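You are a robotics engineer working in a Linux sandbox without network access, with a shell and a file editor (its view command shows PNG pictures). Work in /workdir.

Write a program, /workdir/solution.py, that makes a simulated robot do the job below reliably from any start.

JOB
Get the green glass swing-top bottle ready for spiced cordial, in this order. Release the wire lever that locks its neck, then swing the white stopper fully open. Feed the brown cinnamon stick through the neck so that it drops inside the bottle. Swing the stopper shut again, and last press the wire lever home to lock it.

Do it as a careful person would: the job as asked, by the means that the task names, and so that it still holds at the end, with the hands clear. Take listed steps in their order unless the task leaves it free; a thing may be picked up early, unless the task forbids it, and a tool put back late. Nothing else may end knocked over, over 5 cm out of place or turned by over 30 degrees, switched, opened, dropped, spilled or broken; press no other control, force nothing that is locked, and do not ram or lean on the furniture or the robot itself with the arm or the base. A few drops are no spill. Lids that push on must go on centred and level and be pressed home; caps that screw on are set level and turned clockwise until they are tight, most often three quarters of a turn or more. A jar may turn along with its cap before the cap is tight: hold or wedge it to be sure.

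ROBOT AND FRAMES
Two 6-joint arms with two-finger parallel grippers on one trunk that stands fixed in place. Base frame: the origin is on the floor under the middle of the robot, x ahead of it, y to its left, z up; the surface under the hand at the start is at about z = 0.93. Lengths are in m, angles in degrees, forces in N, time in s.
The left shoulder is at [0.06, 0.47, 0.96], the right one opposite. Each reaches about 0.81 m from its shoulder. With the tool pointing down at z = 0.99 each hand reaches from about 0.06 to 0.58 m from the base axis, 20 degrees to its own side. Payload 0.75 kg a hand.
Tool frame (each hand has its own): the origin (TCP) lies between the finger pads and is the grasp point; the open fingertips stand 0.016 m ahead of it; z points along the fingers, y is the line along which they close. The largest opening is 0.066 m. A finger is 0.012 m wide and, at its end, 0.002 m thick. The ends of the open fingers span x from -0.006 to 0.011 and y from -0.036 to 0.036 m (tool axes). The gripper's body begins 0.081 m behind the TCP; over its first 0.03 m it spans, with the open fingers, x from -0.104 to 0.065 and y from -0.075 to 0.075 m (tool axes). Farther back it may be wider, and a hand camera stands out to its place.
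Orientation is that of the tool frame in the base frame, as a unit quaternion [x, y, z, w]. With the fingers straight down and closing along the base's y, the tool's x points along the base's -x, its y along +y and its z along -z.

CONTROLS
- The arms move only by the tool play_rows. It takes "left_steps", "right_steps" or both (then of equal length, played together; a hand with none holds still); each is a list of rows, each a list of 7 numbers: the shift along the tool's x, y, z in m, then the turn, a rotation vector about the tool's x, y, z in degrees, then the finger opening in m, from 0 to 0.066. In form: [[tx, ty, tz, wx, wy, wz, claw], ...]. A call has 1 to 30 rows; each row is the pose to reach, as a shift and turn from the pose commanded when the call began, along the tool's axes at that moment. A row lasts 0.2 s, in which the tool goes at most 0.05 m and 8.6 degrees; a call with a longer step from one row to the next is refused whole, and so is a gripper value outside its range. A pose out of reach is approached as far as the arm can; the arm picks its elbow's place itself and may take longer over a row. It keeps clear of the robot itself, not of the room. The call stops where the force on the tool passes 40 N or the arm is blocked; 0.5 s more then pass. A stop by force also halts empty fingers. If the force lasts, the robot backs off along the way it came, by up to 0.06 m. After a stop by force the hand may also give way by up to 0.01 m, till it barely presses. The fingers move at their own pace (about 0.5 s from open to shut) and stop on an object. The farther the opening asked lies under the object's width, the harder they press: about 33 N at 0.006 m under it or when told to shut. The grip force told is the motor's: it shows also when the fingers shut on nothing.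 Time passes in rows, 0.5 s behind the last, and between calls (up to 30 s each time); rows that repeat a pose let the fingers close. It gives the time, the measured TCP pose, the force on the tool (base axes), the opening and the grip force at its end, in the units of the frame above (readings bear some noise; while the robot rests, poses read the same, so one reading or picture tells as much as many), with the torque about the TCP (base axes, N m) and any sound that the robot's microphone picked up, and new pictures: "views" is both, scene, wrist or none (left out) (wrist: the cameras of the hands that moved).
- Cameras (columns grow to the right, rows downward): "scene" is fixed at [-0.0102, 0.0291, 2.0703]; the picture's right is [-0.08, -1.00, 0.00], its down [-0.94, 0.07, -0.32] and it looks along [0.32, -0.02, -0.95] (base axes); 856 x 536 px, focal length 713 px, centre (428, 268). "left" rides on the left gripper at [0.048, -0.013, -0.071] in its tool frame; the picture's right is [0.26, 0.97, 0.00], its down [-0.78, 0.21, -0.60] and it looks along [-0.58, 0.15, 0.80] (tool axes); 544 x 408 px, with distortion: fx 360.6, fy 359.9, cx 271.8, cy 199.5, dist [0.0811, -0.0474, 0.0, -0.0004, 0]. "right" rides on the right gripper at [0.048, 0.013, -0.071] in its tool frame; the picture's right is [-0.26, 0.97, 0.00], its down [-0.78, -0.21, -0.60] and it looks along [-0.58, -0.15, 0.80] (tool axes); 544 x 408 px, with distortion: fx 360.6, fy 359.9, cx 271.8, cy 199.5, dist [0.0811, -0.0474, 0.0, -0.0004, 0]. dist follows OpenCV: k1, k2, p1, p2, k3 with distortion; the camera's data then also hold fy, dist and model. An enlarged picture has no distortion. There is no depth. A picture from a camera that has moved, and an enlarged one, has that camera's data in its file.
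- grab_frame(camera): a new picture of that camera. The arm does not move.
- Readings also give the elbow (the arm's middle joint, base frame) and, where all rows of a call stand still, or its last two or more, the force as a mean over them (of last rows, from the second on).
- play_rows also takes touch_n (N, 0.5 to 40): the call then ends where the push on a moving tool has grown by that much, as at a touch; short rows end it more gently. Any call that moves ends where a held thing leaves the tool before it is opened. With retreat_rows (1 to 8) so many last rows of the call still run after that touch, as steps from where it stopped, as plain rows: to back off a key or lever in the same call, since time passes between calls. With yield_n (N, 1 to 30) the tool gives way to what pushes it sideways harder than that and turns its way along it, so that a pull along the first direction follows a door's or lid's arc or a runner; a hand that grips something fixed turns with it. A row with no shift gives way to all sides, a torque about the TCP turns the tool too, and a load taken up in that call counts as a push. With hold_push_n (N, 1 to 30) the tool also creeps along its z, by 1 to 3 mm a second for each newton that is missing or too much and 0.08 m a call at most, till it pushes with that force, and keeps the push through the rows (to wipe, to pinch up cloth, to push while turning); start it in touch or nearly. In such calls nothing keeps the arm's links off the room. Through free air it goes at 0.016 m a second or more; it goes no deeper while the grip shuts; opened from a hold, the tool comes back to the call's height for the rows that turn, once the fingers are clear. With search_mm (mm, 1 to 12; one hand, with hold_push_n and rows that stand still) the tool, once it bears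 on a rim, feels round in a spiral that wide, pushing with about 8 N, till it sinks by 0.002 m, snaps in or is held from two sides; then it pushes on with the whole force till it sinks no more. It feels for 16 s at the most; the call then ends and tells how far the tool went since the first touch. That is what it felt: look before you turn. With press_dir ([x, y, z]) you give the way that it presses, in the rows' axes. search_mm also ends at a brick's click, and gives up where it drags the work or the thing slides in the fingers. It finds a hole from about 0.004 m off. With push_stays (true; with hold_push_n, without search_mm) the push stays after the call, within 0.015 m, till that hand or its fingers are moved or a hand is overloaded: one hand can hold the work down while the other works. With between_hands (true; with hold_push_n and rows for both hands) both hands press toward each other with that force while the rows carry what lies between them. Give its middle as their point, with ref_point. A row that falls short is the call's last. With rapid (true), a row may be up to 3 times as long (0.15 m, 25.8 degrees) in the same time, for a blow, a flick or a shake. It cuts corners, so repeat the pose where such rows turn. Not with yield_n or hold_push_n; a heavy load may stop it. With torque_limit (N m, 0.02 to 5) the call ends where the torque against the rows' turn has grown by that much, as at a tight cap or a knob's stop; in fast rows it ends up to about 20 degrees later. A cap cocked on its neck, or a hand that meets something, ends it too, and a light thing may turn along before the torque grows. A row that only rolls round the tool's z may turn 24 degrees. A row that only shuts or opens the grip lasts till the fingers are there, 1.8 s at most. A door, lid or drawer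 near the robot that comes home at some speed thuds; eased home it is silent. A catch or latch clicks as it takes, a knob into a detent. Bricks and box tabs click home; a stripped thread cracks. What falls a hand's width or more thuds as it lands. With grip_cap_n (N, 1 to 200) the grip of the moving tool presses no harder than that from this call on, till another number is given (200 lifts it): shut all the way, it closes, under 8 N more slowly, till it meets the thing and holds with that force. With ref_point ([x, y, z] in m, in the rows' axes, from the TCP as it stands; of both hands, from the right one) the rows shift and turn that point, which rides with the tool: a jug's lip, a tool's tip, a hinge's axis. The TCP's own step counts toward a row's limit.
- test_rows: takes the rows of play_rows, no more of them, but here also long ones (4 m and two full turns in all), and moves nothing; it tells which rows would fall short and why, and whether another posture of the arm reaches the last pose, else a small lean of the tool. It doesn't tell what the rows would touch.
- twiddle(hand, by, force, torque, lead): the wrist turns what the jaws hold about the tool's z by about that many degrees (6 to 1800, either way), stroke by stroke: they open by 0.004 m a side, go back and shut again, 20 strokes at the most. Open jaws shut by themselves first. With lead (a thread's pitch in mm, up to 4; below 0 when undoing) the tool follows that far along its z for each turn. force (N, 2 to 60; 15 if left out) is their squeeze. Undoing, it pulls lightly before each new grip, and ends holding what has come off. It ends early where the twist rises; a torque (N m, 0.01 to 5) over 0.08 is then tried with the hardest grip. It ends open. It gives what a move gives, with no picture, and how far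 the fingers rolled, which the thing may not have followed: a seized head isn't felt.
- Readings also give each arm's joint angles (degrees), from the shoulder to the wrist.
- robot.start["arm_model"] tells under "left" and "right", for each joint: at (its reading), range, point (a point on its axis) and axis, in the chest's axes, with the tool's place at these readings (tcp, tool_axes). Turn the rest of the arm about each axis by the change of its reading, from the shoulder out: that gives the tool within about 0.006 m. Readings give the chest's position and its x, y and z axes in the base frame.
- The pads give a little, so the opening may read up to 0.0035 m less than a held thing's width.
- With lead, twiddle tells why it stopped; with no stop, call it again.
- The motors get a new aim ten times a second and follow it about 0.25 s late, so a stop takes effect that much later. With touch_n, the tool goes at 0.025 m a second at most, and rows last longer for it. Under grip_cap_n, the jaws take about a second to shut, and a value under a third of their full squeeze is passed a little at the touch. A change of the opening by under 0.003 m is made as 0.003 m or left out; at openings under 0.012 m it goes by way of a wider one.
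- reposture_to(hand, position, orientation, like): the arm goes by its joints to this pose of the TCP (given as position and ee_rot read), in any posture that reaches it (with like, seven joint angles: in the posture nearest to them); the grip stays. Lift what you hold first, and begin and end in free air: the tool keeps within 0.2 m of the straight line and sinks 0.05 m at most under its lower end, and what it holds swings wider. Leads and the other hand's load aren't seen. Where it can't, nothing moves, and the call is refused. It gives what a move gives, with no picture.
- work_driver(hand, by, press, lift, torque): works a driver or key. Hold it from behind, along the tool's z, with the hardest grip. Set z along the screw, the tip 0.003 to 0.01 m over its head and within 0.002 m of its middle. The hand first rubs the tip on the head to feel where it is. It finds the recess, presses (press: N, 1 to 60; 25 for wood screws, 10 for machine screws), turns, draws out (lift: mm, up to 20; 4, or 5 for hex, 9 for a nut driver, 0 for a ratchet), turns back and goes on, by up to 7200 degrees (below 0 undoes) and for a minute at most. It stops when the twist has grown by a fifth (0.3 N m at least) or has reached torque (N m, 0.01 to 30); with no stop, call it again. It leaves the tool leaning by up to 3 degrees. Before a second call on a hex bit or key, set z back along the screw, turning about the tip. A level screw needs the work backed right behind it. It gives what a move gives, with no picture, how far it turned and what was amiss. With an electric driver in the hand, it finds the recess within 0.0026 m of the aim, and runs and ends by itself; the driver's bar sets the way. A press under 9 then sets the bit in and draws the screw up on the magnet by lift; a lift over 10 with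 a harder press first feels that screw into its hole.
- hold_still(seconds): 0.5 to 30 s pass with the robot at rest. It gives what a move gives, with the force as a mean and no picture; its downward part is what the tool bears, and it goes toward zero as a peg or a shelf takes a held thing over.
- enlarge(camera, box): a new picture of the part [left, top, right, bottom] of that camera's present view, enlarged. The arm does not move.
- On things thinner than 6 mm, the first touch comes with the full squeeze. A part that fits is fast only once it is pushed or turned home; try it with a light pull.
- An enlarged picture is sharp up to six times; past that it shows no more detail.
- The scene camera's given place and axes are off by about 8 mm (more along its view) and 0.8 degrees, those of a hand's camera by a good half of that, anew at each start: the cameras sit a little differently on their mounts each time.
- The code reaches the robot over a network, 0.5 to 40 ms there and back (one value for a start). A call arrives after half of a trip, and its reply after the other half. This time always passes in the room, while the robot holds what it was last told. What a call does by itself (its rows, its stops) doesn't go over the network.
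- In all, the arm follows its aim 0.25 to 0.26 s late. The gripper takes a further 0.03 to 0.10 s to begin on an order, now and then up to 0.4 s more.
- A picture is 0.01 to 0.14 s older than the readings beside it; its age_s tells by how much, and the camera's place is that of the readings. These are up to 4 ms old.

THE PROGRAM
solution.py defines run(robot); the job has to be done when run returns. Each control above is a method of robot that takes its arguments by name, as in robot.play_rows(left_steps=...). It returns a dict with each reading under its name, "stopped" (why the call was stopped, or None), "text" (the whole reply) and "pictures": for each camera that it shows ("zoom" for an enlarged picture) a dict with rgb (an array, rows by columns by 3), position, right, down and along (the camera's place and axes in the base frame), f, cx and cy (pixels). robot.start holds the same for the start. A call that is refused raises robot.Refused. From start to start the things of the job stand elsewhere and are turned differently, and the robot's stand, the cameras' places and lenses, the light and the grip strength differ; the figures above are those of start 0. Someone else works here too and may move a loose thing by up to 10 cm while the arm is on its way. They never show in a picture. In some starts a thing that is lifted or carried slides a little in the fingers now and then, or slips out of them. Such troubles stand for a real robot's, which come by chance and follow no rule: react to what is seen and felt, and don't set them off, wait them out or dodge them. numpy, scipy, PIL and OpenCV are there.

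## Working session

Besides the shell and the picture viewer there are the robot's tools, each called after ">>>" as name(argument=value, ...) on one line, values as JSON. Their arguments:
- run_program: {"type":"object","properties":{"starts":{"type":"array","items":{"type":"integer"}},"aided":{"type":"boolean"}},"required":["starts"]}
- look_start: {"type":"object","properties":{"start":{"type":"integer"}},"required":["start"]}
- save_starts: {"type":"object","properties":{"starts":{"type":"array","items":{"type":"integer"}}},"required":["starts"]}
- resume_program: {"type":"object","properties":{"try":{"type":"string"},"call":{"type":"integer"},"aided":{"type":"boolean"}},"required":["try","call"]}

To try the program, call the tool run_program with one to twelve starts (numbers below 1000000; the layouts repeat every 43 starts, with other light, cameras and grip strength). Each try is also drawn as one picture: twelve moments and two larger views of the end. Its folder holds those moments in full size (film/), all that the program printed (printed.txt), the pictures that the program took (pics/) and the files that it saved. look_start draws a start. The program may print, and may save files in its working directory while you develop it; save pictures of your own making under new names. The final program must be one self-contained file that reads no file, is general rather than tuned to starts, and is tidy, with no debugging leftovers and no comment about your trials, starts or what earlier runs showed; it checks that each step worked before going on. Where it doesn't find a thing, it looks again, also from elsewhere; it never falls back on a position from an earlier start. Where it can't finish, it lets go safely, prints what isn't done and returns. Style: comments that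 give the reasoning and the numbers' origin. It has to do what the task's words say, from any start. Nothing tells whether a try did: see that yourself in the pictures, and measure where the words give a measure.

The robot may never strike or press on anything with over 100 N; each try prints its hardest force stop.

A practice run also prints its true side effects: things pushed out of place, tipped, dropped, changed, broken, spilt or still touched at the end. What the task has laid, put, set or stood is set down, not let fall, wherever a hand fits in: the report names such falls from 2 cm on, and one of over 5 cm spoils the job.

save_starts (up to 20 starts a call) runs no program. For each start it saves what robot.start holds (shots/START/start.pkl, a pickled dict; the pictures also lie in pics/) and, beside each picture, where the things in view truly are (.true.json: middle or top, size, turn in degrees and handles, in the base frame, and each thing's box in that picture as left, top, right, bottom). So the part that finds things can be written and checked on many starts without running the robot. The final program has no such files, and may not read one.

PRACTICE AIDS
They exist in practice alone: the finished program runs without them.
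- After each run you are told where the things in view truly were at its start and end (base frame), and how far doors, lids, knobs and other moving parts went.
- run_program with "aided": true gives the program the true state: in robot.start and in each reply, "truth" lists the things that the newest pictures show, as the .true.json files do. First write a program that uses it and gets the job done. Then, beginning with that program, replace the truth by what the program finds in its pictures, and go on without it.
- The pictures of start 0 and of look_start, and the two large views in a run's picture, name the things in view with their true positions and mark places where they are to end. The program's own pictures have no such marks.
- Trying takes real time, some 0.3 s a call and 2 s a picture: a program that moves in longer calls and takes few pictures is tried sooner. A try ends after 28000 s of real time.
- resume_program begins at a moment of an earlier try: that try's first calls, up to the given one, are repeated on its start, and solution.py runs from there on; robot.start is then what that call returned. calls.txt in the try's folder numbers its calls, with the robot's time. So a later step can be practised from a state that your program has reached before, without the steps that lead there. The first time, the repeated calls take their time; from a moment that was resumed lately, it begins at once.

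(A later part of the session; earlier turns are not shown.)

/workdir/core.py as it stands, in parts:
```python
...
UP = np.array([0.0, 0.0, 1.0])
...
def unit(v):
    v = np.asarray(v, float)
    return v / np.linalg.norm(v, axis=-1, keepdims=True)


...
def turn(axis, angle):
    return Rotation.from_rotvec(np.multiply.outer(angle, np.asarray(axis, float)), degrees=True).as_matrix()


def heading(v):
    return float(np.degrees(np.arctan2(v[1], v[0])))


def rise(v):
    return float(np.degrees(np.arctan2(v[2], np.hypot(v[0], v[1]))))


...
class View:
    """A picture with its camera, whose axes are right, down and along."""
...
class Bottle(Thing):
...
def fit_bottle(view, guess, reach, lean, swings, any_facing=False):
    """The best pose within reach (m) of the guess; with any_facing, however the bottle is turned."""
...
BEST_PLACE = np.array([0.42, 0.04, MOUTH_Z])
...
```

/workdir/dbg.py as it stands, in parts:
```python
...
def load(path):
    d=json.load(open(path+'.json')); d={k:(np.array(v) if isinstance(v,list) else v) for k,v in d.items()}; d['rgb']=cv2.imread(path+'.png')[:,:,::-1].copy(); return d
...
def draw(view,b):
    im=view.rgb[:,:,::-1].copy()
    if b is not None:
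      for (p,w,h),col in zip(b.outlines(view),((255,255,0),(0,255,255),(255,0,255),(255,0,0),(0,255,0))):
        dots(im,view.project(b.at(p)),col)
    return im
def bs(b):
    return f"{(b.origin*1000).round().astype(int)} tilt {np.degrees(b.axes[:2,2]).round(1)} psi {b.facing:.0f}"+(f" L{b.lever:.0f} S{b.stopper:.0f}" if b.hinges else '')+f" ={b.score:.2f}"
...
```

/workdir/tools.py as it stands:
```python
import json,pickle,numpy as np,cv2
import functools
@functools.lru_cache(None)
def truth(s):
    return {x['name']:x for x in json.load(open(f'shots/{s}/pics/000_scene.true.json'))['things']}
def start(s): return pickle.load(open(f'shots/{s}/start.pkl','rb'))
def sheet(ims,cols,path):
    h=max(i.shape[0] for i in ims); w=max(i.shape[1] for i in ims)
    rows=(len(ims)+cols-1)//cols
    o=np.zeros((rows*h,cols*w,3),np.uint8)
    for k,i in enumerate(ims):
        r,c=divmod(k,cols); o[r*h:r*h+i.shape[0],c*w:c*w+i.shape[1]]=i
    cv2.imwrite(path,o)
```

```bash
cd /workdir; for s in 1 23; do echo == $s; grep -n -A14 -m1 "pick_stick" runs/020_start$s/log.txt | cut -c1-170; grep -B2 TROUBLE runs/020_start$s/log.txt | grep " v[0-9]" | cut -c1-170 | head -12; done; echo == 17;  grep -A32 -m1 "pick_stick" runs/020_start17/log.txt | cut -c1-170; echo == 7; cut -c1-170 runs/020_start7/log.txt | head -50
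```

```text
== 1
34:#109 pick_stick
35-#114 find_stick
36-#116 v21 d [ 3  0 -9] [ 567 -124  925] tilt [-3.4  1.8] psi 72 =0.64 |  [ 587 -150  934] y-108 t0
37-#120 v22 d [ 35 -10 -14] [ 601 -134  920] tilt [-2.4  5.2] psi -106 =0.60 |  [ 587 -150  934] y-108 t0
38-#125 v23 d [-13 -14  11] [ 587 -148  931] tilt [-4.1  2.5] psi -105 =0.62 |  [ 587 -150  934] y-108 t0
39-#139 v24 d [11 16 17] [ 434   49 1161] tilt [3.6 0.1] psi -23 L60 S130 =0.08 |  L60 S130 [ 407   18 1033] y-30 t0
40-#139 TROUBLE feed_stick the bottle was not seen where it should be
41-#139 clear_right
42-#139 lay_stick
43-#155 feed_stick
44-#155 pick_stick
45-#155 find_stick
46-#157 v25 d [  1  -2 -10] [ 571 -122  924] tilt [-0.7  0.1] psi 71 =0.62 |  [ 591 -148  934] y-108 t0
47-#161 v26 d [ 25 -21  -7] [ 595 -143  927] tilt [-2.5  0.6] psi -104 =0.66 |  [ 591 -148  934] y-108 t0
48-#163 v27 d [-4 -1  2] [ 591 -144  929] tilt [0.1 1. ] psi -105 =0.67 |  [ 591 -148  934] y-108 t0
#125 v23 d [-13 -14  11] [ 587 -148  931] tilt [-4.1  2.5] psi -105 =0.62 |  [ 587 -150  934] y-108 t0
#139 v24 d [11 16 17] [ 434   49 1161] tilt [3.6 0.1] psi -23 L60 S130 =0.08 |  L60 S130 [ 407   18 1033] y-30 t0
#163 v27 d [-4 -1  2] [ 591 -144  929] tilt [0.1 1. ] psi -105 =0.67 |  [ 591 -148  934] y-108 t0
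#176 v28 d [11 -2 19] [ 434   32 1162] tilt [4.1 3.5] psi -23 L60 S130 =0.07 |  L59 S130 [ 407   18 1033] y-30 t0
#224 v52 d [-2 35 -5] [ 534  235 1051] tilt [-0.8 -1.6] psi -13 L59 S130 =0.30 |  L59 S130 [ 407   18 1032] y-30 t0
#231 v53 d [ 36 -13   4] [ 571  222 1141] tilt [-6.7 -8.7] psi -17 L60 S129 =0.15 |  L59 S130 [ 407   18 1032] y-30 t0
#278 v89 d [-10  14   7] [ 377   41 1153] tilt [3.6 0.5] psi 3 L61 S131 =0.30 |  L59 S130 [ 407   18 1032] y-30 t0
#283 v90 d [37  0 11] [ 414   41 1148] tilt [ 3.7 -0.4] psi 2 L60 S129 =0.17 |  L59 S130 [ 407   18 1032] y-30 t0
#357 v132 d [-7 -5  4] [ 595 -142  931] tilt [-3.6  1.8] psi -105 =0.64 |  [ 593 -146  934] y-109 t0
#367 v133 d [12 19 15] [ 435   51 1160] tilt [4.7 0.6] psi -23 L60 S130 =0.08 |  L59 S130 [ 407   19 1033] y-30 t0
#394 v136 d [-3  0  0] [ 600 -140  930] tilt [1.9 0.4] psi -103 =0.66 |  [ 599 -145  934] y-107 t0
#405 v137 d [14 25 22] [ 437   58 1166] tilt [7.  1.1] psi -28 L60 S130 =0.06 |  L58 S130 [ 407   19 1033] y-30 t0
== 23
29:#79 pick_stick
30-#84 find_stick
31-#86 v18 d [  1  -2 -13] [465 -52 921] tilt [-5.  -0.6] psi 56 =0.73 |  [459 -55 934] y56 t0
32-#91 v19 d [ -3 -10  -4] [461 -58 930] tilt [2.2 0.7] psi -125 =0.64 |  [459 -55 934] y56 t0
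33-#95 v20 d [1 2 0] [461 -57 930] tilt [1.7 0.7] psi -125 =0.65 |  [459 -55 934] y56 t0
34-#107 v21 d [ 32 -51 -12] [ 416   48 1120] tilt [5.1 4.4] psi -23 L55 S130 =0.05 |  L56 S130 [ 384   99 1032] y-29 t0
35-#107 TROUBLE feed_stick the bottle was not seen where it should be
36-#107 clear_right
37-#107 lay_stick
38-#124 feed_stick
39-#124 pick_stick
40-#124 find_stick
41-#126 v22 d [  0  -3 -16] [466 -53 918] tilt [-9.7  2.9] psi 56 =0.73 |  [461 -55 934] y55 t0
42-#131 v23 d [  0  -6 -11] [465 -54 923] tilt [-0.9 -2.2] psi -125 =0.64 |  [461 -55 934] y55 t0
43-#135 v24 d [-1 -1  5] [464 -55 928] tilt [ 1.1 -1.7] psi -125 =0.65 |  [461 -55 934] y55 t0
#95 v20 d [1 2 0] [461 -57 930] tilt [1.7 0.7] psi -125 =0.65 |  [459 -55 934] y56 t0
#107 v21 d [ 32 -51 -12] [ 416   48 1120] tilt [5.1 4.4] psi -23 L55 S130 =0.05 |  L56 S130 [ 384   99 1032] y-29 t0
#135 v24 d [-1 -1  5] [464 -55 928] tilt [ 1.1 -1.7] psi -125 =0.65 |  [461 -55 934] y55 t0
#146 v25 d [ 33 -50 -11] [ 416   49 1120] tilt [8.8 5.9] psi -27 L55 S130 =0.06 |  L56 S130 [ 384   99 1032] y-29 t0
#220 v70 d [  -1 -130  -25] [ 659 -250 1111] tilt [1.5 0.8] psi -7 L56 S128 =0.15 |  L55 S130 [ 384   99 1032] y-29 t0
#221 v71 d [4 2 1] [ 663 -248 1112] tilt [-2.6  1.6] psi 136 L56 S129 =0.17 |  L55 S130 [ 384   99 1032] y-29 t0
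#277 v116 d [  -4 -128  -22] [ 656 -248 1115] tilt [3.  3.2] psi -8 L57 S128 =0.16 |  L55 S130 [ 384   99 1032] y-29 t0
#278 v117 d [0 7 2] [ 656 -241 1117] tilt [-3.7  2.6] psi 135 L56 S129 =0.17 |  L55 S130 [ 384   99 1032] y-29 t0
#336 v164 d [-61 -45 -12] [ 599 -165 1125] tilt [0.6 3.2] psi 0 L56 S128 =0.16 |  L55 S130 [ 384   99 1032] y-29 t0
#337 v165 d [  9 -15  -3] [ 607 -179 1122] tilt [-1.8  1.2] psi 137 L57 S129 =0.17 |  L55 S130 [ 384   99 1032] y-29 t0
#393 v210 d [-63 -42  -9] [ 597 -162 1127] tilt [1.3 4.2] psi 0 L56 S128 =0.16 |  L55 S130 [ 384   99 1032] y-29 t0
#394 v211 d [ 11 -18  -4] [ 609 -180 1123] tilt [-1.3  1.3] psi 137 L57 S129 =0.17 |  L55 S130 [ 384   99 1032] y-29 t0
== 17
#106 pick_stick
#110 find_stick
#112 v24 d [ 2 -1 -9] [ 496 -245  925] tilt [0.4 0.1] psi 52 =0.67 |  [ 476 -239  934] y-129 t0
#116 v25 d [-20  10   1] [ 475 -235  935] tilt [ 1.2 -1.3] psi -127 =0.63 |  [ 476 -239  934] y-129 t0
#118 v26 d [ 1  0 -1] [ 476 -235  933] tilt [ 0.4 -2.8] psi -127 =0.67 |  [ 476 -239  934] y-129 t0
#133 v27 d [ 0  4 12] [ 438   49 1139] tilt [-1.6 -1.2] psi -18 L59 S130 =0.51 |  L60 S130 [ 434   50 1033] y-16 t0
#134 v28 d [ 1 -5  9] [ 465  -35 1143] tilt [  7.6 -56.8] psi -123 =0.49 |  [ 462  -31 1128] y-80 t89
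#134    held [-12.5   0.    9.6] [ 1.   -0.01 -0.01] out 19.7 end [ 26.3 -85.8 -30.4] mid [ 27. -85.   5.] [ 28. -81.  -9.] b=0.57
#136 v29 d [ 0 -2  0] [ 438   48 1139] tilt [-0.7  0.5] psi -18 L58 S130 =0.46 |  L60 S130 [ 434   50 1033] y-16 t0
#137 v30 d [ 0 -1 -9] [ 457    8 1145] tilt [  6.3 -57. ] psi 133 =0.53 |  [ 454   12 1138] y-81 t91
#137    held [-4.2 -0.  10.7] [ 1.   -0.02 -0.01] out 28.0 end [ 18.7 -39.7 -29.1] mid [ 19. -40.   6.] [ 20. -38.   1.] b=0.58
#139 v31 d [ 0  2 -7] [ 437   50 1180] tilt [  6.1 -57. ] psi 31 =0.47 |  [ 435   51 1180] y-81 t90
#139    held [ 3.  -0.  13.2] [ 1.   -0.02 -0.01] out 35.2 end [-0.5  2.4  6. ] mid [-1.  2. 41.] [ 1.  1. 43.] b=0.45
#141 v32 d [-2  0  0] [ 436   48 1139] tilt [ 0.1 -1.2] psi -17 L59 S129 =0.37 |  L60 S130 [ 434   50 1033] y-16 t0
#142 v33 d [ 0  1 -6] [ 437   51 1161] tilt [  6.1 -57. ] psi -77 =0.52 |  [ 436   51 1168] y-81 t90
#142    held [ 9.4  0.  14.7] [ 1.   -0.02 -0.  ] out 41.6 end [  1.5   3.1 -13.2] mid [ 1.  4. 22.] [ 2.  1. 31.] b=0.46
#143 heard  thud
#150 v34 d [ 7 -3  1] [521 187 935] tilt [-0.1 -0.4] psi -1 =0.14 |  [436  51 969] y-81 t90
#151 v35 d [1 5 0] [773 333 934] tilt [-3.5  2.7] psi 121 =0.16 |  [436  51 969] y-81 t90
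#152 v36 d [-6 -1 -3] [422 125 931] tilt [-2.3  1.8] psi 104 =0.13 |  [436  51 969] y-81 t90
#153 v37 d [5 3 2] [ 565 -355  936] tilt [-0.8  2.3] psi 1 =0.38 |  [436  51 969] y-81 t90
#153 shut_stopper
#153 swing_stopper 0.0
#159 v38 d [-41 -16   9] [ 397   29 1136] tilt [11.4  5.2] psi -13 L63 S103 =0.21 |  L59 S130 [ 434   50 1033] y-16 t0
#159 TROUBLE swing_stopper the bottle was not seen where it should be
#159 TROUBLE shut_stopper the bottle was not seen where it should be
#159 clear_right
#163 shut_stopper
#163 swing_stopper 0.0
#168 v39 d [-36 -36  12] [ 402    9 1139] tilt [ 4.5 -3.9] psi -17 L57 S101 =0.21 |  L59 S130 [ 434   50 1033] y-16 t0
#168 TROUBLE swing_stopper the bottle was not seen where it should be
#168 TROUBLE shut_stopper the bottle was not seen where it should be
#168 clear_right
== 7
#0 release_lever
#0 find_stick
#2 v1 d [1 0 1] [ 605 -160  935] tilt [ 1.5 -2.5] psi 35 =0.69 |  [ 619 -159  934] y-146 t0
#2 come_near left
#2 find_bottle
#4 v2 d [ 2 -6 14] [ 430   32 1150] tilt [0.4 0.1] psi -84 L-1 S1 =0.59 |  L-0 S-0 [ 447   37 1032] y-85 t0
#9 v3 d [14  0 -3] [ 444   32 1133] tilt [-1.7 -2.5] psi -86 L-0 S-2 =0.55 |  L-0 S-0 [ 447   37 1032] y-85 t0
#9 bring left  [0.42  0.04  1.136]
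#9 stroke left -71.378 [0.42  0.04  1.136] 60.852
#9 take_hold left -71.378
#12 v4 d [2 2 1] [ 447   36 1135] tilt [-0.6  0. ] psi -86 L1 S-1 =0.53 |  L-0 S-0 [ 447   37 1032] y-85 t0
#14 v5 d [0 0 0] [ 448   36 1134] tilt [ 0.7 -0.6] psi -86 L0 S-0 =0.52 |  L-0 S-0 [ 447   37 1032] y-85 t0
#17 v6 d [ 0  1 -1] [ 447   38 1134] tilt [-0.3  0.8] psi -86 L-1 S-1 =0.47 |  L-0 S-0 [ 447   37 1032] y-85 t0
#20 STOP stopped in row 5 (left hand): the held thing left the tool; the commanded pose is now the measured one 
#20 TROUBLE stroke the left arm was stopped: stopped in row 5 (left hand): the held thing left the tool; the commanded pose is now the measured one
#20 TROUBLE bring the left arm was stopped: stopped in row 5 (left hand): the held thing left the tool; the commanded pose is now the measured one
#20 TROUBLE release_lever the left arm was stopped: stopped in row 5 (left hand): the held thing left the tool; the commanded pose is now the measured one
#20 clear_right
#20 clear_left
#28 release_lever
#28 come_near left
#28 find_bottle
#30 v7 d [ 3 -4 13] [ 431   32 1149] tilt [0.4 0.4] psi -85 L-2 S1 =0.59 |  L-0 S-0 [ 448   36 1032] y-86 t0
#35 v8 d [14  0 -3] [ 445   31 1133] tilt [-1.7 -2.5] psi -87 L0 S-1 =0.55 |  L-0 S-0 [ 448   36 1032] y-86 t0
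#35 bring left  [0.42  0.04  1.136]
#35 stroke left -72.048 [0.42  0.04  1.136] 62.179
#35 take_hold left -72.048
#38 v9 d [3 2 1] [ 448   35 1135] tilt [ 0.2 -0.9] psi -89 L0 S-0 =0.53 |  L-0 S-0 [ 448   36 1032] y-86 t0
#40 v10 d [ 0  1 -1] [ 448   36 1135] tilt [-0.2  0.2] psi -88 L1 S-0 =0.52 |  L-0 S-0 [ 448   36 1032] y-86 t0
#42 v11 d [ 0  0 -1] [ 448   37 1134] tilt [-0.2  0.7] psi -86 L-1 S-0 =0.46 |  L-0 S-0 [ 448   36 1032] y-86 t0
#54 v12 d [10 -1 -5] [ 429   37 1137] tilt [ 2.3 -0.2] psi -28 L-0 S0 =0.47 |  L-0 S-0 [ 429   42 1032] y-27 t0
#54 take_hold left -73.2
#57 v13 d [ 2  4 -1] [ 428   41 1136] tilt [-1.9 -0.7] psi -27 L-0 S-0 =0.49 |  L-0 S-0 [ 429   42 1032] y-27 t0
#59 v14 d [ 0 -1  1] [ 430   41 1137] tilt [ 0.1 -0.4] psi -27 L-2 S0 =0.49 |  L-0 S-0 [ 429   42 1032] y-27 t0
#61 v15 d [-1  2 -3] [ 429   43 1134] tilt [-0.5  1.4] psi -28 L-0 S-0 =0.43 |  L-0 S-0 [ 429   42 1032] y-27 t0
#70 v16 d [ 1 -8  7] [ 430   34 1141] tilt [0.1 0.1] psi -29 L2 S-0 =0.61 |  L-0 S-0 [ 429   41 1033] y-27 t0
#74 v17 d [-1  3 -1] [ 429   36 1140] tilt [ 0.  -0.6] psi -29 L2 S0 =0.61 |  L-0 S-0 [ 429   41 1033] y-27 t0
#78 v18 d [ 0 -1  1] [ 429   36 1140] tilt [-0.  -1.7] psi -29 L62 S0 =0.64 |  L60 S-0 [ 429   41 1033] y-27 t0
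#78 open_stopper
#78 swing_stopper 130.0
#81 v19 d [-1 -1 -1] [ 428   35 1137] tilt [-0.2  1.2] psi -30 L61 S1 =0.60 |  L60 S-0 [ 430   41 1033] y-27 t0
#84 v20 d [0 1 1] [ 429   36 1139] tilt [ 0.7 -0. ] psi -28 L61 S0 =0.57 |  L60 S-0 [ 430   41 1033] y-27 t0
#93 v21 d [1 1 0] [ 430   37 1139] tilt [1.7 0.6] psi -29 L61 S131 =0.59 |  L60 S130 [ 430   41 1033] y-27 t0
#93 feed_stick
#93 pick_stick
#97 find_stick
#99 v22 d [1 0 0] [ 605 -160  934] tilt [ 1.6 -2.4] psi 35 =0.70 |  [ 619 -159  934] y-146 t0
#105 v23 d [19  4 -2] [ 624 -156  932] tilt [-1.  -1.4] psi -145 =0.70 |  [ 619 -159  934] y-146 t0
#108 v24 d [ 9 -1 -7] [ 633 -157  924] tilt [ 0.2 -5. ] psi -148 =0.04 |  [ 692 -182  934] y-145 t0
#108 TROUBLE pick_stick the stick was not seen where it should be
```

```bash
cd /workdir; cat >> dbg.py <<'E'
def mix(items,cols=4,scale=0.75):
    ims=[]
    for run,ns in items:
        for n in ns:
            x=glob.glob(f'runs/{run}/v{n:02d}_*.png')[0];im=cv2.resize(cv2.imread(x),None,fx=scale,fy=scale,interpolation=cv2.INTER_AREA);cv2.putText(im,f'{run[-7:]} v{n}',(4,16),0,0.55,(0,255,255),2);ims.append(im)
    sheet(ims,cols,'tmp/a.png')
E
python -c "
from dbg import *
mix([('020_start1',[22,23,24,28]),('020_start23',[21,25]),('020_start17',[27,28,30,31,32,33,38,39]),('020_start7',[23,24])])"; grep -E "^#1(2[0-9]|3[0-9]) " runs/020_start1/moves.txt | cut -c1-150; sed -n 15,33p runs/020_start1/log.txt | cut -c1-150
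```

```text
#121 r p=[ 0.5874 -0.1588  0.9527] e=[ 1.1 -1.6  0.7] gap=0.066 q=[ 29.  41.   0.  51.   5.  67. -48.] sag=[-0.1  1.  -0.   0.5 -0.   0.2 -0.1] {}
#122 r p=[ 0.5878 -0.1586  0.9526] e=[ 1.5 -1.4  0.6] gap=0.066 q=[ 29.  41.  -0.  51.   5.  67. -48.] sag=[-0.3  1.2 -0.   0.1 -0.1  0.4 -0.1] {}
#123 r p=[ 0.5877 -0.1587  0.9526] e=[ 1.4 -1.5  0.6] gap=0.0658 q=[ 29.  41.   0.  51.   5.  67. -48.] sag=[-0.4  1.3 -0.  -0.2 -0.1  0.7 -0.1] {}
#124 r p=[ 0.5877 -0.1586  0.9527] e=[ 1.4 -1.4  0.7] gap=0.0657 q=[ 29.  41.   0.  51.   5.  67. -48.] sag=[-0.5  1.4 -0.  -0.6 -0.1  0.9 -0. ] {}
#126 r p=[ 0.5777 -0.1505  0.9509] e=[-4.2  5.2 -7.1] gap=0.0413 q=[ 30.  40.  -0.  53.   5.  67. -49.] sag=[-0.   1.6 -0.   0.  -0.1  0.5 -0. ] {'gap
#127 r p=[ 0.581  -0.1553  0.9531] e=[-0.9  0.4 -4.9] gap=0.0262 q=[ 29.  40.   0.  52.   5.  67. -49.] sag=[-0.   1.8 -0.   0.4 -0.   0.3 -0.1] {'gap
#128 r p=[ 0.5815 -0.1561  0.954 ] e=[-0.4 -0.4 -4. ] gap=0.0262 q=[ 29.  40.   0.  52.   6.  67. -49.] sag=[-0.1  2.  -0.   0.7  0.2  0.1 -0.2] {'gap
#129 r p=[ 0.5815 -0.1556  0.9571] e=[-0.4  0.1 -0.9] gap=0.0262 q=[ 30.  40.   0.  52.   5.  68. -49.] sag=[-0.   2.  -0.   0.7 -0.   0.1 -0.1] {'gap
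#130 r p=[ 0.5824 -0.1546  0.9527] e=[0.5 1.1 4.7] gap=0.0262 q=[ 30.  40.   0.  53.   5.  66. -49.] sag=[-0.   2.  -0.   0.7 -0.   0.1 -0.1] {'step':
#131 r p=[ 0.5819 -0.1531  0.949 ] e=[0.  2.6 6. ] gap=0.0263 q=[ 30.  40.  -0.  54.   6.  65. -50.] sag=[-0.   2.  -0.   0.7 -0.   0.1 -0.1] {'step':
#132 r p=[ 0.5819 -0.1532  0.949 ] e=[ 0.   2.5 11. ] gap=0.0265 q=[ 30.  39.  -0.  54.   6.  64. -50.] sag=[-0.   2.  -0.   0.7 -0.   0.1 -0.1] {'ste
#135 r p=[ 0.5537 -0.1724  1.0142] e=[0.3 1.2 4.6] gap=0.0086 q=[ 29.  29.   0.  60.   6.  68. -50.] sag=[ 0.1  1.7 -0.   0.7 -0.  -0.2  0. ] {'step':
#136 r p=[ 0.4472 -0.1373  1.1786] e=[-0.8  0.4  1.1] gap=0.0086 q=[  19.   20.   -0.   90.  110.   87. -113.] sag=[ 0.1  1.6 -0.   0.4 -0.5 -0.2  0.2
#137 r p=[ 0.4471 -0.0593  1.1473] e=[-3.1 -2.8  5. ] gap=0.0086 q=[  28.   28.    0.   84.  115.   80. -118.] sag=[-0.   0.8 -0.   1.  -0.5 -0.1 -0.2
#138 r p=[ 0.4505 -0.0565  1.1437] e=[0.3 0.  1.4] gap=0.0086 q=[  28.   29.   -0.   83.  115.   79. -118.] sag=[-0.   0.8 -0.   0.9 -0.3 -0.1 -0.1] {
#38 stroke left -41.591 [0.42  0.04  1.136] 0.682
#38 take_hold left -41.591
#41 v8 d [2 3 8] [ 431   30 1137] tilt [-2.1  0.9] psi -27 L1 S-1 =0.53 |  L-0 S-0 [ 419    9 1032] y-30 t0
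#44 v9 d [ 1 -1  1] [ 434   28 1136] tilt [ 0.7 -0.5] psi -27 L0 S-1 =0.48 |  L-0 S-0 [ 419    9 1032] y-30 t0
#49 v10 d [-1 -2  0] [ 432   26 1136] tilt [-0.4  0.2] psi -27 L-0 S-2 =0.37 |  L-0 S-0 [ 419    9 1032] y-30 t0
#59 v11 d [  5  -5 -14] [ 421   34 1136] tilt [ 0.5 -0.2] psi -27 L0 S-1 =0.41 |  L-0 S-0 [ 407   19 1033] y-30 t0
#59 take_hold left -71.919
#62 v12 d [ 4  0 14] [ 425   34 1151] tilt [-1.6  0.6] psi -26 L-0 S0 =0.49 |  L-0 S-0 [ 407   18 1032] y-30 t0
#64 v13 d [-2  0 -2] [ 424   34 1147] tilt [-0.6  1.1] psi -27 L-0 S-0 =0.48 |  L-0 S-0 [ 407   18 1032] y-30 t0
#69 v14 d [-2  0 -2] [ 423   33 1144] tilt [ 0.2 -0.2] psi -27 L0 S-1 =0.41 |  L-0 S-0 [ 407   18 1032] y-30 t0
#77 v15 d [-22 -11 -21] [ 401   22 1123] tilt [-0.9 -1.7] psi -30 L2 S0 =0.62 |  L-0 S-0 [ 407   18 1033] y-30 t0
#82 v16 d [-1  0  5] [ 400   22 1126] tilt [-2.6  3.6] psi -30 L1 S0 =0.59 |  L-0 S-0 [ 407   18 1033] y-30 t0
#89 v17 d [0 2 0] [ 401   23 1130] tilt [ 1.2 -2.8] psi -31 L62 S0 =0.61 |  L60 S-0 [ 408   18 1033] y-30 t0
#89 open_stopper
#89 swing_stopper 130.0
#93 v18 d [3 9 9] [ 404   31 1135] tilt [-0.3 -3.4] psi -28 L66 S5 =0.52 |  L60 S-0 [ 408   18 1033] y-30 t0
#98 v19 d [-3 -6  3] [ 401   25 1133] tilt [-0.8  6.4] psi -29 L61 S2 =0.47 |  L60 S-0 [ 408   18 1033] y-30 t0
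#109 v20 d [-2 -2  0] [ 399   24 1135] tilt [-0.1  0.7] psi -29 L62 S130 =0.55 |  L60 S129 [ 407   18 1033] y-30 t0
#109 feed_stick
```

View /workdir/tmp/a.png

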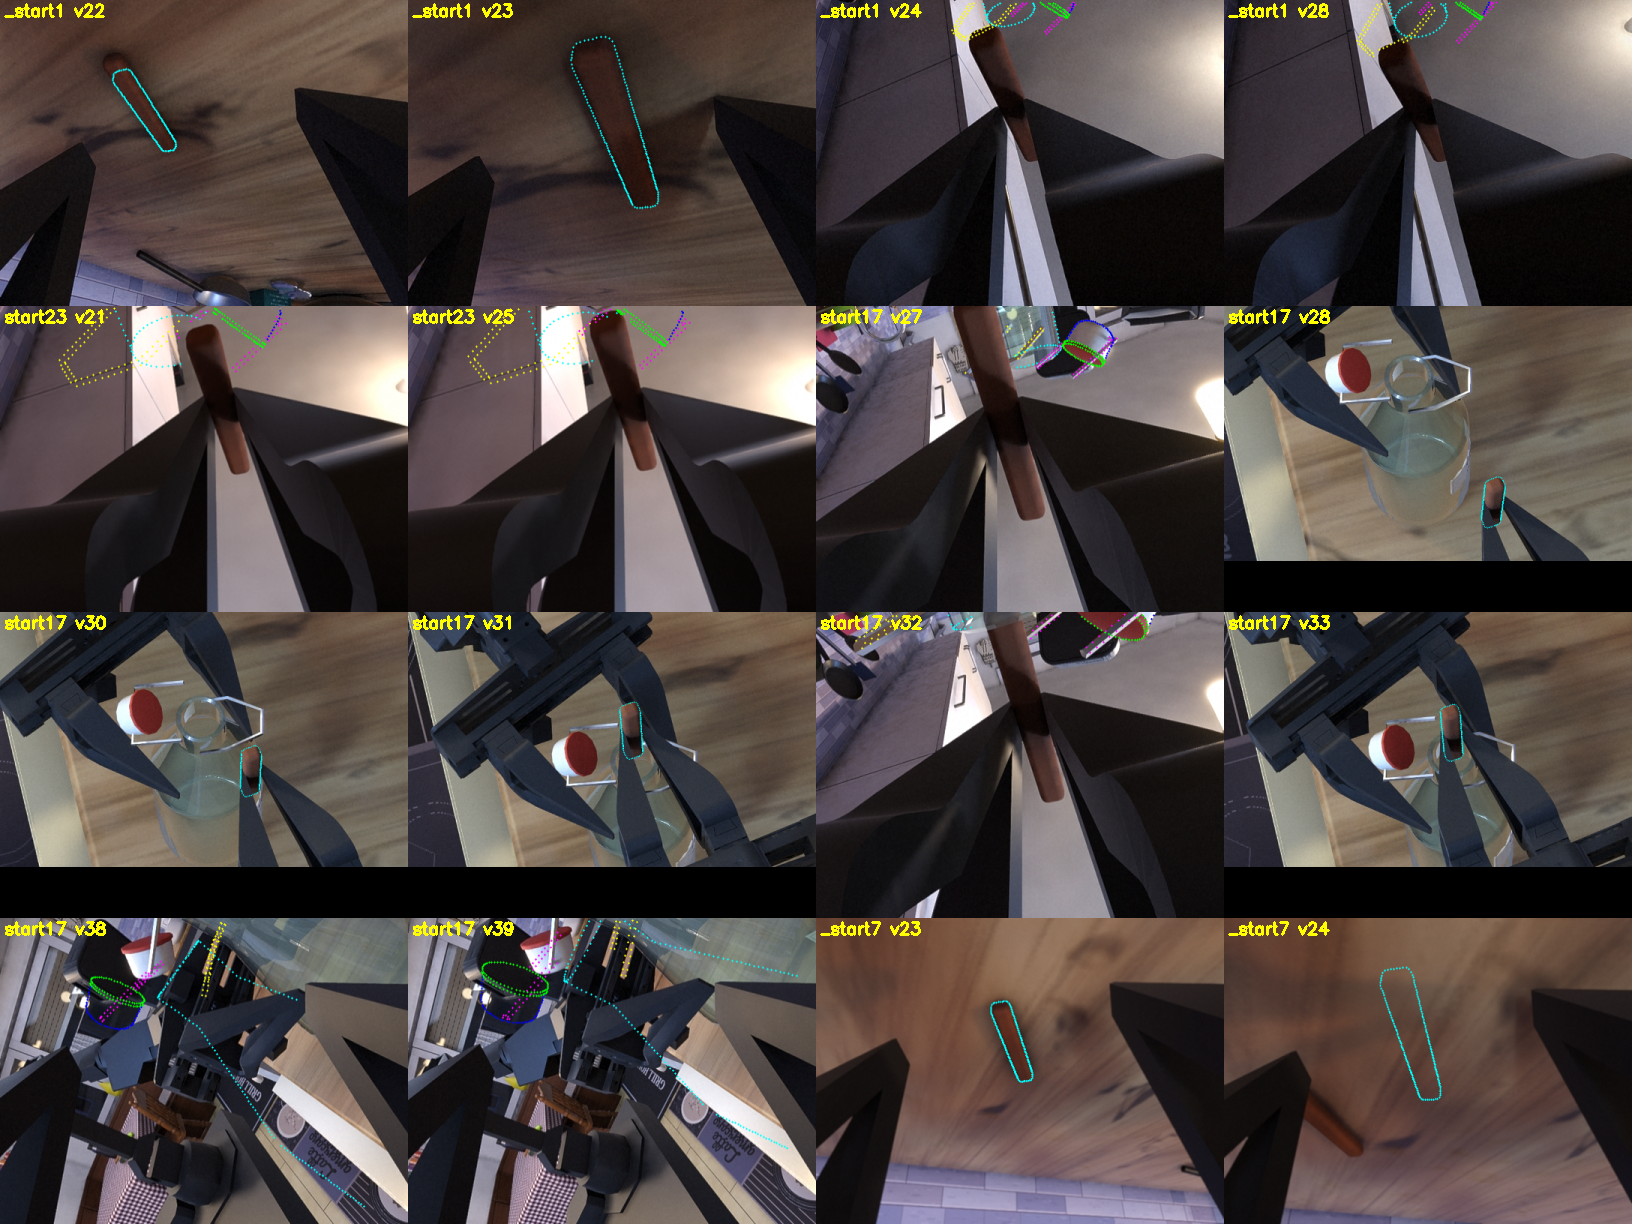

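```bash
cd /workdir
python - <<'E'
from dbg import *
seen={}
for s in range(60):
    v=View(start(s)['pictures']['scene']);d=unit(BEST_PLACE-v.position)
    print(s,v.position.round(2),'elev %.0f az %.0f dist %.2f f %.0f'%(-rise(d),heading(d),np.linalg.norm(BEST_PLACE-v.position),v.f[0]),end=' | ' if s%2==0 else '\n')
E
sed -n 1,23p runs/020_start17/log.txt | grep " v" | cut -c1-140| tail -3;  grep -B16 -m1 "feed_stick" runs/020_start17/log.txt | cut -c1-140; grep -E "^#15[0-9] " runs/020_start17/moves.txt | cut -c1-150
```

```text
0 [-0.01  0.03  2.07] elev 65 az 1 dist 1.03 f 713 | 1 [ 0.45 -0.11  2.12] elev 81 az 100 dist 0.99 f 736
2 [0.16 0.23 2.06] elev 71 az -35 dist 0.98 f 736 | 3 [0.48 0.06 2.12] elev 86 az -160 dist 0.98 f 736
4 [0.04 0.14 2.05] elev 67 az -14 dist 1.00 f 736 | 5 [ 0.46 -0.04  2.11] elev 85 az 115 dist 0.98 f 736
6 [ 0.53 -0.12  2.11] elev 79 az 124 dist 0.99 f 736 | 7 [ 0.32 -0.27  2.08] elev 71 az 73 dist 1.00 f 736
8 [ 0.35 -0.    2.11] elev 85 az 33 dist 0.98 f 736 | 9 [ 0.29 -0.08  2.12] elev 80 az 42 dist 1.00 f 736
10 [ 0.58 -0.15  2.1 ] elev 75 az 129 dist 0.99 f 662 | 11 [ 0.28 -0.13  2.1 ] elev 78 az 51 dist 0.99 f 736
12 [ 0.19 -0.34  2.05] elev 64 az 58 dist 1.01 f 736 | 13 [ 0.15 -0.08  2.08] elev 73 az 25 dist 0.99 f 736
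14 [ 0.38 -0.28  2.08] elev 71 az 82 dist 1.00 f 736 | 15 [ 0.41 -0.21  2.09] elev 76 az 89 dist 0.99 f 736
16 [0.37 0.06 2.1 ] elev 87 az -26 dist 0.97 f 736 | 17 [ 0.39 -0.28  2.1 ] elev 72 az 84 dist 1.01 f 694
18 [0.31 0.16 2.11] elev 81 az -47 dist 0.99 f 736 | 19 [0.56 0.09 2.07] elev 81 az -161 dist 0.95 f 736
20 [-0.08  0.12  2.05] elev 61 az -9 dist 1.04 f 736 | 21 [ 0.14 -0.04  2.09] elev 73 az 16 dist 1.00 f 736
22 [-0.06 -0.01  2.05] elev 62 az 6 dist 1.03 f 704 | 23 [0.44 0.28 2.05] elev 75 az -95 dist 0.95 f 736
24 [0.46 0.   2.11] elev 87 az 138 dist 0.98 f 736 | 25 [ 0.23 -0.3   2.06] elev 67 az 61 dist 1.00 f 736
26 [ 0.4  -0.02  2.14] elev 86 az 74 dist 1.01 f 736 | 27 [ 0.29 -0.06  2.11] elev 80 az 37 dist 0.99 f 736
28 [ 0.42 -0.15  2.11] elev 79 az 91 dist 0.99 f 736 | 29 [0.17 0.01 2.11] elev 75 az 7 dist 1.00 f 736
30 [0.19 0.04 2.1 ] elev 76 az -0 dist 0.99 f 736 | 31 [0.11 0.06 2.08] elev 72 az -3 dist 0.99 f 736
32 [0.08 0.08 2.05] elev 70 az -7 dist 0.98 f 736 | 33 [-0.06  0.13  2.04] elev 61 az -11 dist 1.02 f 732
34 [0.17 0.07 2.09] elev 75 az -7 dist 0.99 f 736 | 35 [ 0.47 -0.13  2.1 ] elev 80 az 106 dist 0.98 f 736
36 [ 0.49 -0.03  2.13] elev 84 az 132 dist 0.99 f 736 | 37 [ 0.26 -0.13  2.1 ] elev 76 az 47 dist 1.00 f 736
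38 [ 0.46 -0.09  2.1 ] elev 82 az 105 dist 0.97 f 736 | 39 [ 0.28 -0.02  2.12] elev 82 az 22 dist 0.99 f 736
40 [0.47 0.17 2.09] elev 82 az -111 dist 0.97 f 736 | 41 [ 0.41 -0.08  2.11] elev 83 az 85 dist 0.98 f 736
42 [0.32 0.03 2.12] elev 84 az 8 dist 0.99 f 736 | 43 [ 0.34 -0.03  2.11] elev 83 az 42 dist 0.98 f 736
44 [ 0.14 -0.08  2.08] elev 72 az 22 dist 0.99 f 736 | 45 [0.1  0.01 2.07] elev 71 az 5 dist 0.99 f 677
46 [0.6  0.14 2.09] elev 78 az -151 dist 0.97 f 736 | 47 [-0.02  0.05  2.04] elev 64 az -1 dist 1.01 f 692
48 [ 0.3  -0.2   2.09] elev 74 az 64 dist 0.99 f 736 | 49 [ 0.32 -0.09  2.12] elev 81 az 52 dist 0.99 f 736
50 [ 0.43 -0.11  2.12] elev 81 az 93 dist 1.00 f 736 | 51 [ 0.05 -0.01  2.1 ] elev 69 az 8 dist 1.03 f 736
52 [0.1  0.23 2.05] elev 68 az -31 dist 0.99 f 736 | 53 [ 0.61 -0.07  2.1 ] elev 77 az 151 dist 0.99 f 672
54 [0.44 0.06 2.1 ] elev 88 az -135 dist 0.97 f 736 | 55 [0.33 0.03 2.11] elev 85 az 4 dist 0.98 f 736
56 [ 0.54 -0.    2.11] elev 82 az 162 dist 0.99 f 736 | 57 [ 0.24 -0.09  2.1 ] elev 77 az 37 dist 0.99 f 736
58 [0.56 0.13 2.08] elev 80 az -149 dist 0.96 f 736 | 59 [-0.08  0.    2.04] elev 61 az 4 dist 1.03 f 706
#46 v12 d [ 1  2 -2] [ 416   25 1131] tilt [-0.2  0.2] psi -34 L0 S-1 =0.41 |  L-0 S-0 [ 421   39 1032] y-31 t0
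#49 v13 d [0 0 0] [ 416   25 1131] tilt [-0.2 -0. ] psi -34 L0 S-1 =0.41 |  L-0 S-0 [ 421   39 1032] y-31 t0
#59 v14 d [  9  -7 -15] [ 429   35 1133] tilt [-0.4  0.8] psi -21 L0 S-1 =0.41 |  L-0 S-0 [ 434   51 1032] y-17 t0
#44 v11 d [ 2 -1  1] [ 415   23 1133] tilt [ 0.4 -0.3] psi -34 L-0 S-1 =0.48 |  L-0 S-0 [ 421   39 1032] y-31 t0
#46 v12 d [ 1  2 -2] [ 416   25 1131] tilt [-0.2  0.2] psi -34 L0 S-1 =0.41 |  L-0 S-0 [ 421   39 1032] y-31 t0
#49 v13 d [0 0 0] [ 416   25 1131] tilt [-0.2 -0. ] psi -34 L0 S-1 =0.41 |  L-0 S-0 [ 421   39 1032] y-31 t0
#59 v14 d [  9  -7 -15] [ 429   35 1133] tilt [-0.4  0.8] psi -21 L0 S-1 =0.41 |  L-0 S-0 [ 434   51 1032] y-17 t0
#59 take_hold left -65.67
#62 v15 d [ 9  9 -5] [ 438   43 1128] tilt [-0.4 -1.8] psi -17 L-1 S-0 =0.47 |  L-0 S-0 [ 434   51 1032] y-17 t0
#64 v16 d [1 0 0] [ 439   44 1130] tilt [ 0.4 -0.3] psi -19 L-1 S-0 =0.40 |  L-0 S-0 [ 434   51 1032] y-17 t0
#67 v17 d [-2  2 -3] [ 437   46 1127] tilt [-0.9  0.6] psi -17 L-0 S-1 =0.39 |  L-0 S-0 [ 434   51 1032] y-17 t0
#74 v18 d [-6 -2 12] [ 432   43 1140] tilt [-1.4 -0.3] psi -18 L2 S-0 =0.60 |  L-0 S-0 [ 435   51 1033] y-17 t0
#79 v19 d [-1  2 -1] [ 431   45 1140] tilt [-0.7 -0.2] psi -18 L2 S0 =0.56 |  L-0 S-0 [ 435   51 1033] y-17 t0
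#86 v20 d [0 1 1] [ 431   47 1141] tilt [ 0.8 -1. ] psi -17 L63 S0 =0.59 |  L60 S-0 [ 435   50 1033] y-16 t1
#86 open_stopper
#86 swing_stopper 130.0
#91 v21 d [2 6 2] [ 433   53 1141] tilt [-1.6 -0.1] psi -15 L61 S-1 =0.58 |  L60 S-0 [ 435   50 1033] y-16 t1
#94 v22 d [-2 -5 -1] [ 431   48 1139] tilt [0.6 3.4] psi -13 L60 S-1 =0.45 |  L60 S-0 [ 435   50 1033] y-16 t1
#106 v23 d [-1  4 -1] [ 430   53 1140] tilt [-1.2  1. ] psi -14 L60 S127 =0.48 |  L60 S130 [ 434   50 1033] y-16 t0
#106 feed_stick
#154 r p=[ 0.2962 -0.3843  1.0536] e=[1.2 0.2 3.4] gap=0.0659 q=[ 20. -21.  -0. 112.  -0.  88.  -0.] sag=[-0.2  0.7 -0.   0.1 -0.1  0.2 -0.1] {}
#156 r p=[ 0.3733 -0.0383  1.1226] e=[ 0.7  0.9 -6.7] gap=0.0659 q=[ 43.   5.   0. 112. -50. -41. -88.] sag=[ 0.   0.9  0.   0.2 -0.1 -0.1  0.1] {}
#157 r p=[ 0.3737 -0.0381  1.1234] e=[ 1.   1.2 -5.9] gap=0.0659 q=[ 43.   5.  -0. 112. -50. -41. -89.] sag=[ 0.1  1.3  0.   0.3 -0.2  0.1  0.1] {}
#158 r p=[ 0.3732 -0.0393  1.1284] e=[ 0.5  0.  -0.9] gap=0.0659 q=[ 43.   4.  -0. 112. -50. -41. -88.] sag=[ 0.   1.4  0.   0.2 -0.3  0.1  0.2] {}
```

```bash
cd /workdir; cat > t6.py <<'E'
from dbg import *
import time
v,g,e,t,n=pickle.load(open('runs/020_start17/look38.pkl','rb'))
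print(bs(g),e)
g=Bottle(g.origin,g.axes,(60,130))
ims=[draw(v,g)]
for reach in (0.04,0.06):
    f=fit_bottle(v,g,reach,4,(3,10));print(reach,bs(f));ims.append(draw(v,f))
g2=Bottle(np.array([.430,.053,1.140]),turn(UP,-14),(60,130));f=fit_bottle(v,g2,0.02,4,(3,10));print(bs(f));ims.append(draw(v,f))
sheet(ims,2,'tmp/a.png')
E
python t6.py;  grep -E " v(3[89]|4.) .*S130" runs/020_start17/log.txt | cut -c1-150
```

```text
[ 438   45 1127] tilt [0. 0.] psi -17 L60 S104 =0.00 ((0.04, 4.0, (3.0, 10.0), False), {})
0.04 [ 439   68 1096] tilt [-1. -1.] psi -17 L59 S142 =0.16
0.06 [ 379   68 1114] tilt [3.2 1.4] psi -12 L63 S134 =0.20
[ 411   41 1138] tilt [3.6 3. ] psi -19 L60 S137 =0.20
#159 v38 d [-41 -16   9] [ 397   29 1136] tilt [11.4  5.2] psi -13 L63 S103 =0.21 |  L59 S130 [ 434   50 1033] y-16 t0
#168 v39 d [-36 -36  12] [ 402    9 1139] tilt [ 4.5 -3.9] psi -17 L57 S101 =0.21 |  L59 S130 [ 434   50 1033] y-16 t0
#179 v40 d [ 69  28 -15] [ 449   48 1121] tilt [-1.5 -0. ] psi -16 L59 S130 =0.62 |  L59 S130 [ 434   50 1032] y-16 t0
#180 v41 d [ 0 -2  4] [ 449   46 1125] tilt [-0.9  1. ] psi -15 L61 S131 =0.54 |  L59 S130 [ 434   50 1032] y-16 t0
#185 v42 d [-19 -13 -10] [ 429   34 1126] tilt [-2.6 -1.3] psi -19 L59 S130 =0.44 |  L59 S130 [ 434   50 1032] y-16 t0
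#188 v43 d [-3 -5  3] [ 428   29 1129] tilt [ 0.4 -1.2] psi -20 L59 S129 =0.42 |  L59 S130 [ 434   50 1032] y-16 t0
#190 v44 d [2 1 1] [ 429   31 1131] tilt [ 0.2 -0.2] psi -20 L59 S130 =0.46 |  L59 S130 [ 434   50 1032] y-16 t0
#192 v45 d [3 1 2] [ 432   33 1134] tilt [ 1.8 -0.3] psi -19 L60 S130 =0.47 |  L59 S130 [ 434   50 1032] y-16 t0
#202 v46 d [ -8 -15  30] [ 412   26 1182] tilt [-9.9  6.4] psi -27 L61 S130 =0.17 |  L56 S130 [ 431   43 1033] y-22 t0
#208 v47 d [65 18 -6] [ 445   38 1130] tilt [-0.7  0.4] psi -22 L59 S129 =0.63 |  L56 S130 [ 431   43 1032] y-22 t0
#209 v48 d [0 0 0] [ 446   37 1130] tilt [-0.7 -0.3] psi -22 L59 S131 =0.55 |  L56 S130 [ 431   43 1032] y-22 t0
#214 v49 d [-19  -9 -12] [ 426   28 1125] tilt [ 0.2 -4. ] psi -24 L58 S132 =0.46 |  L56 S130 [ 431   43 1032] y-22 t0
```

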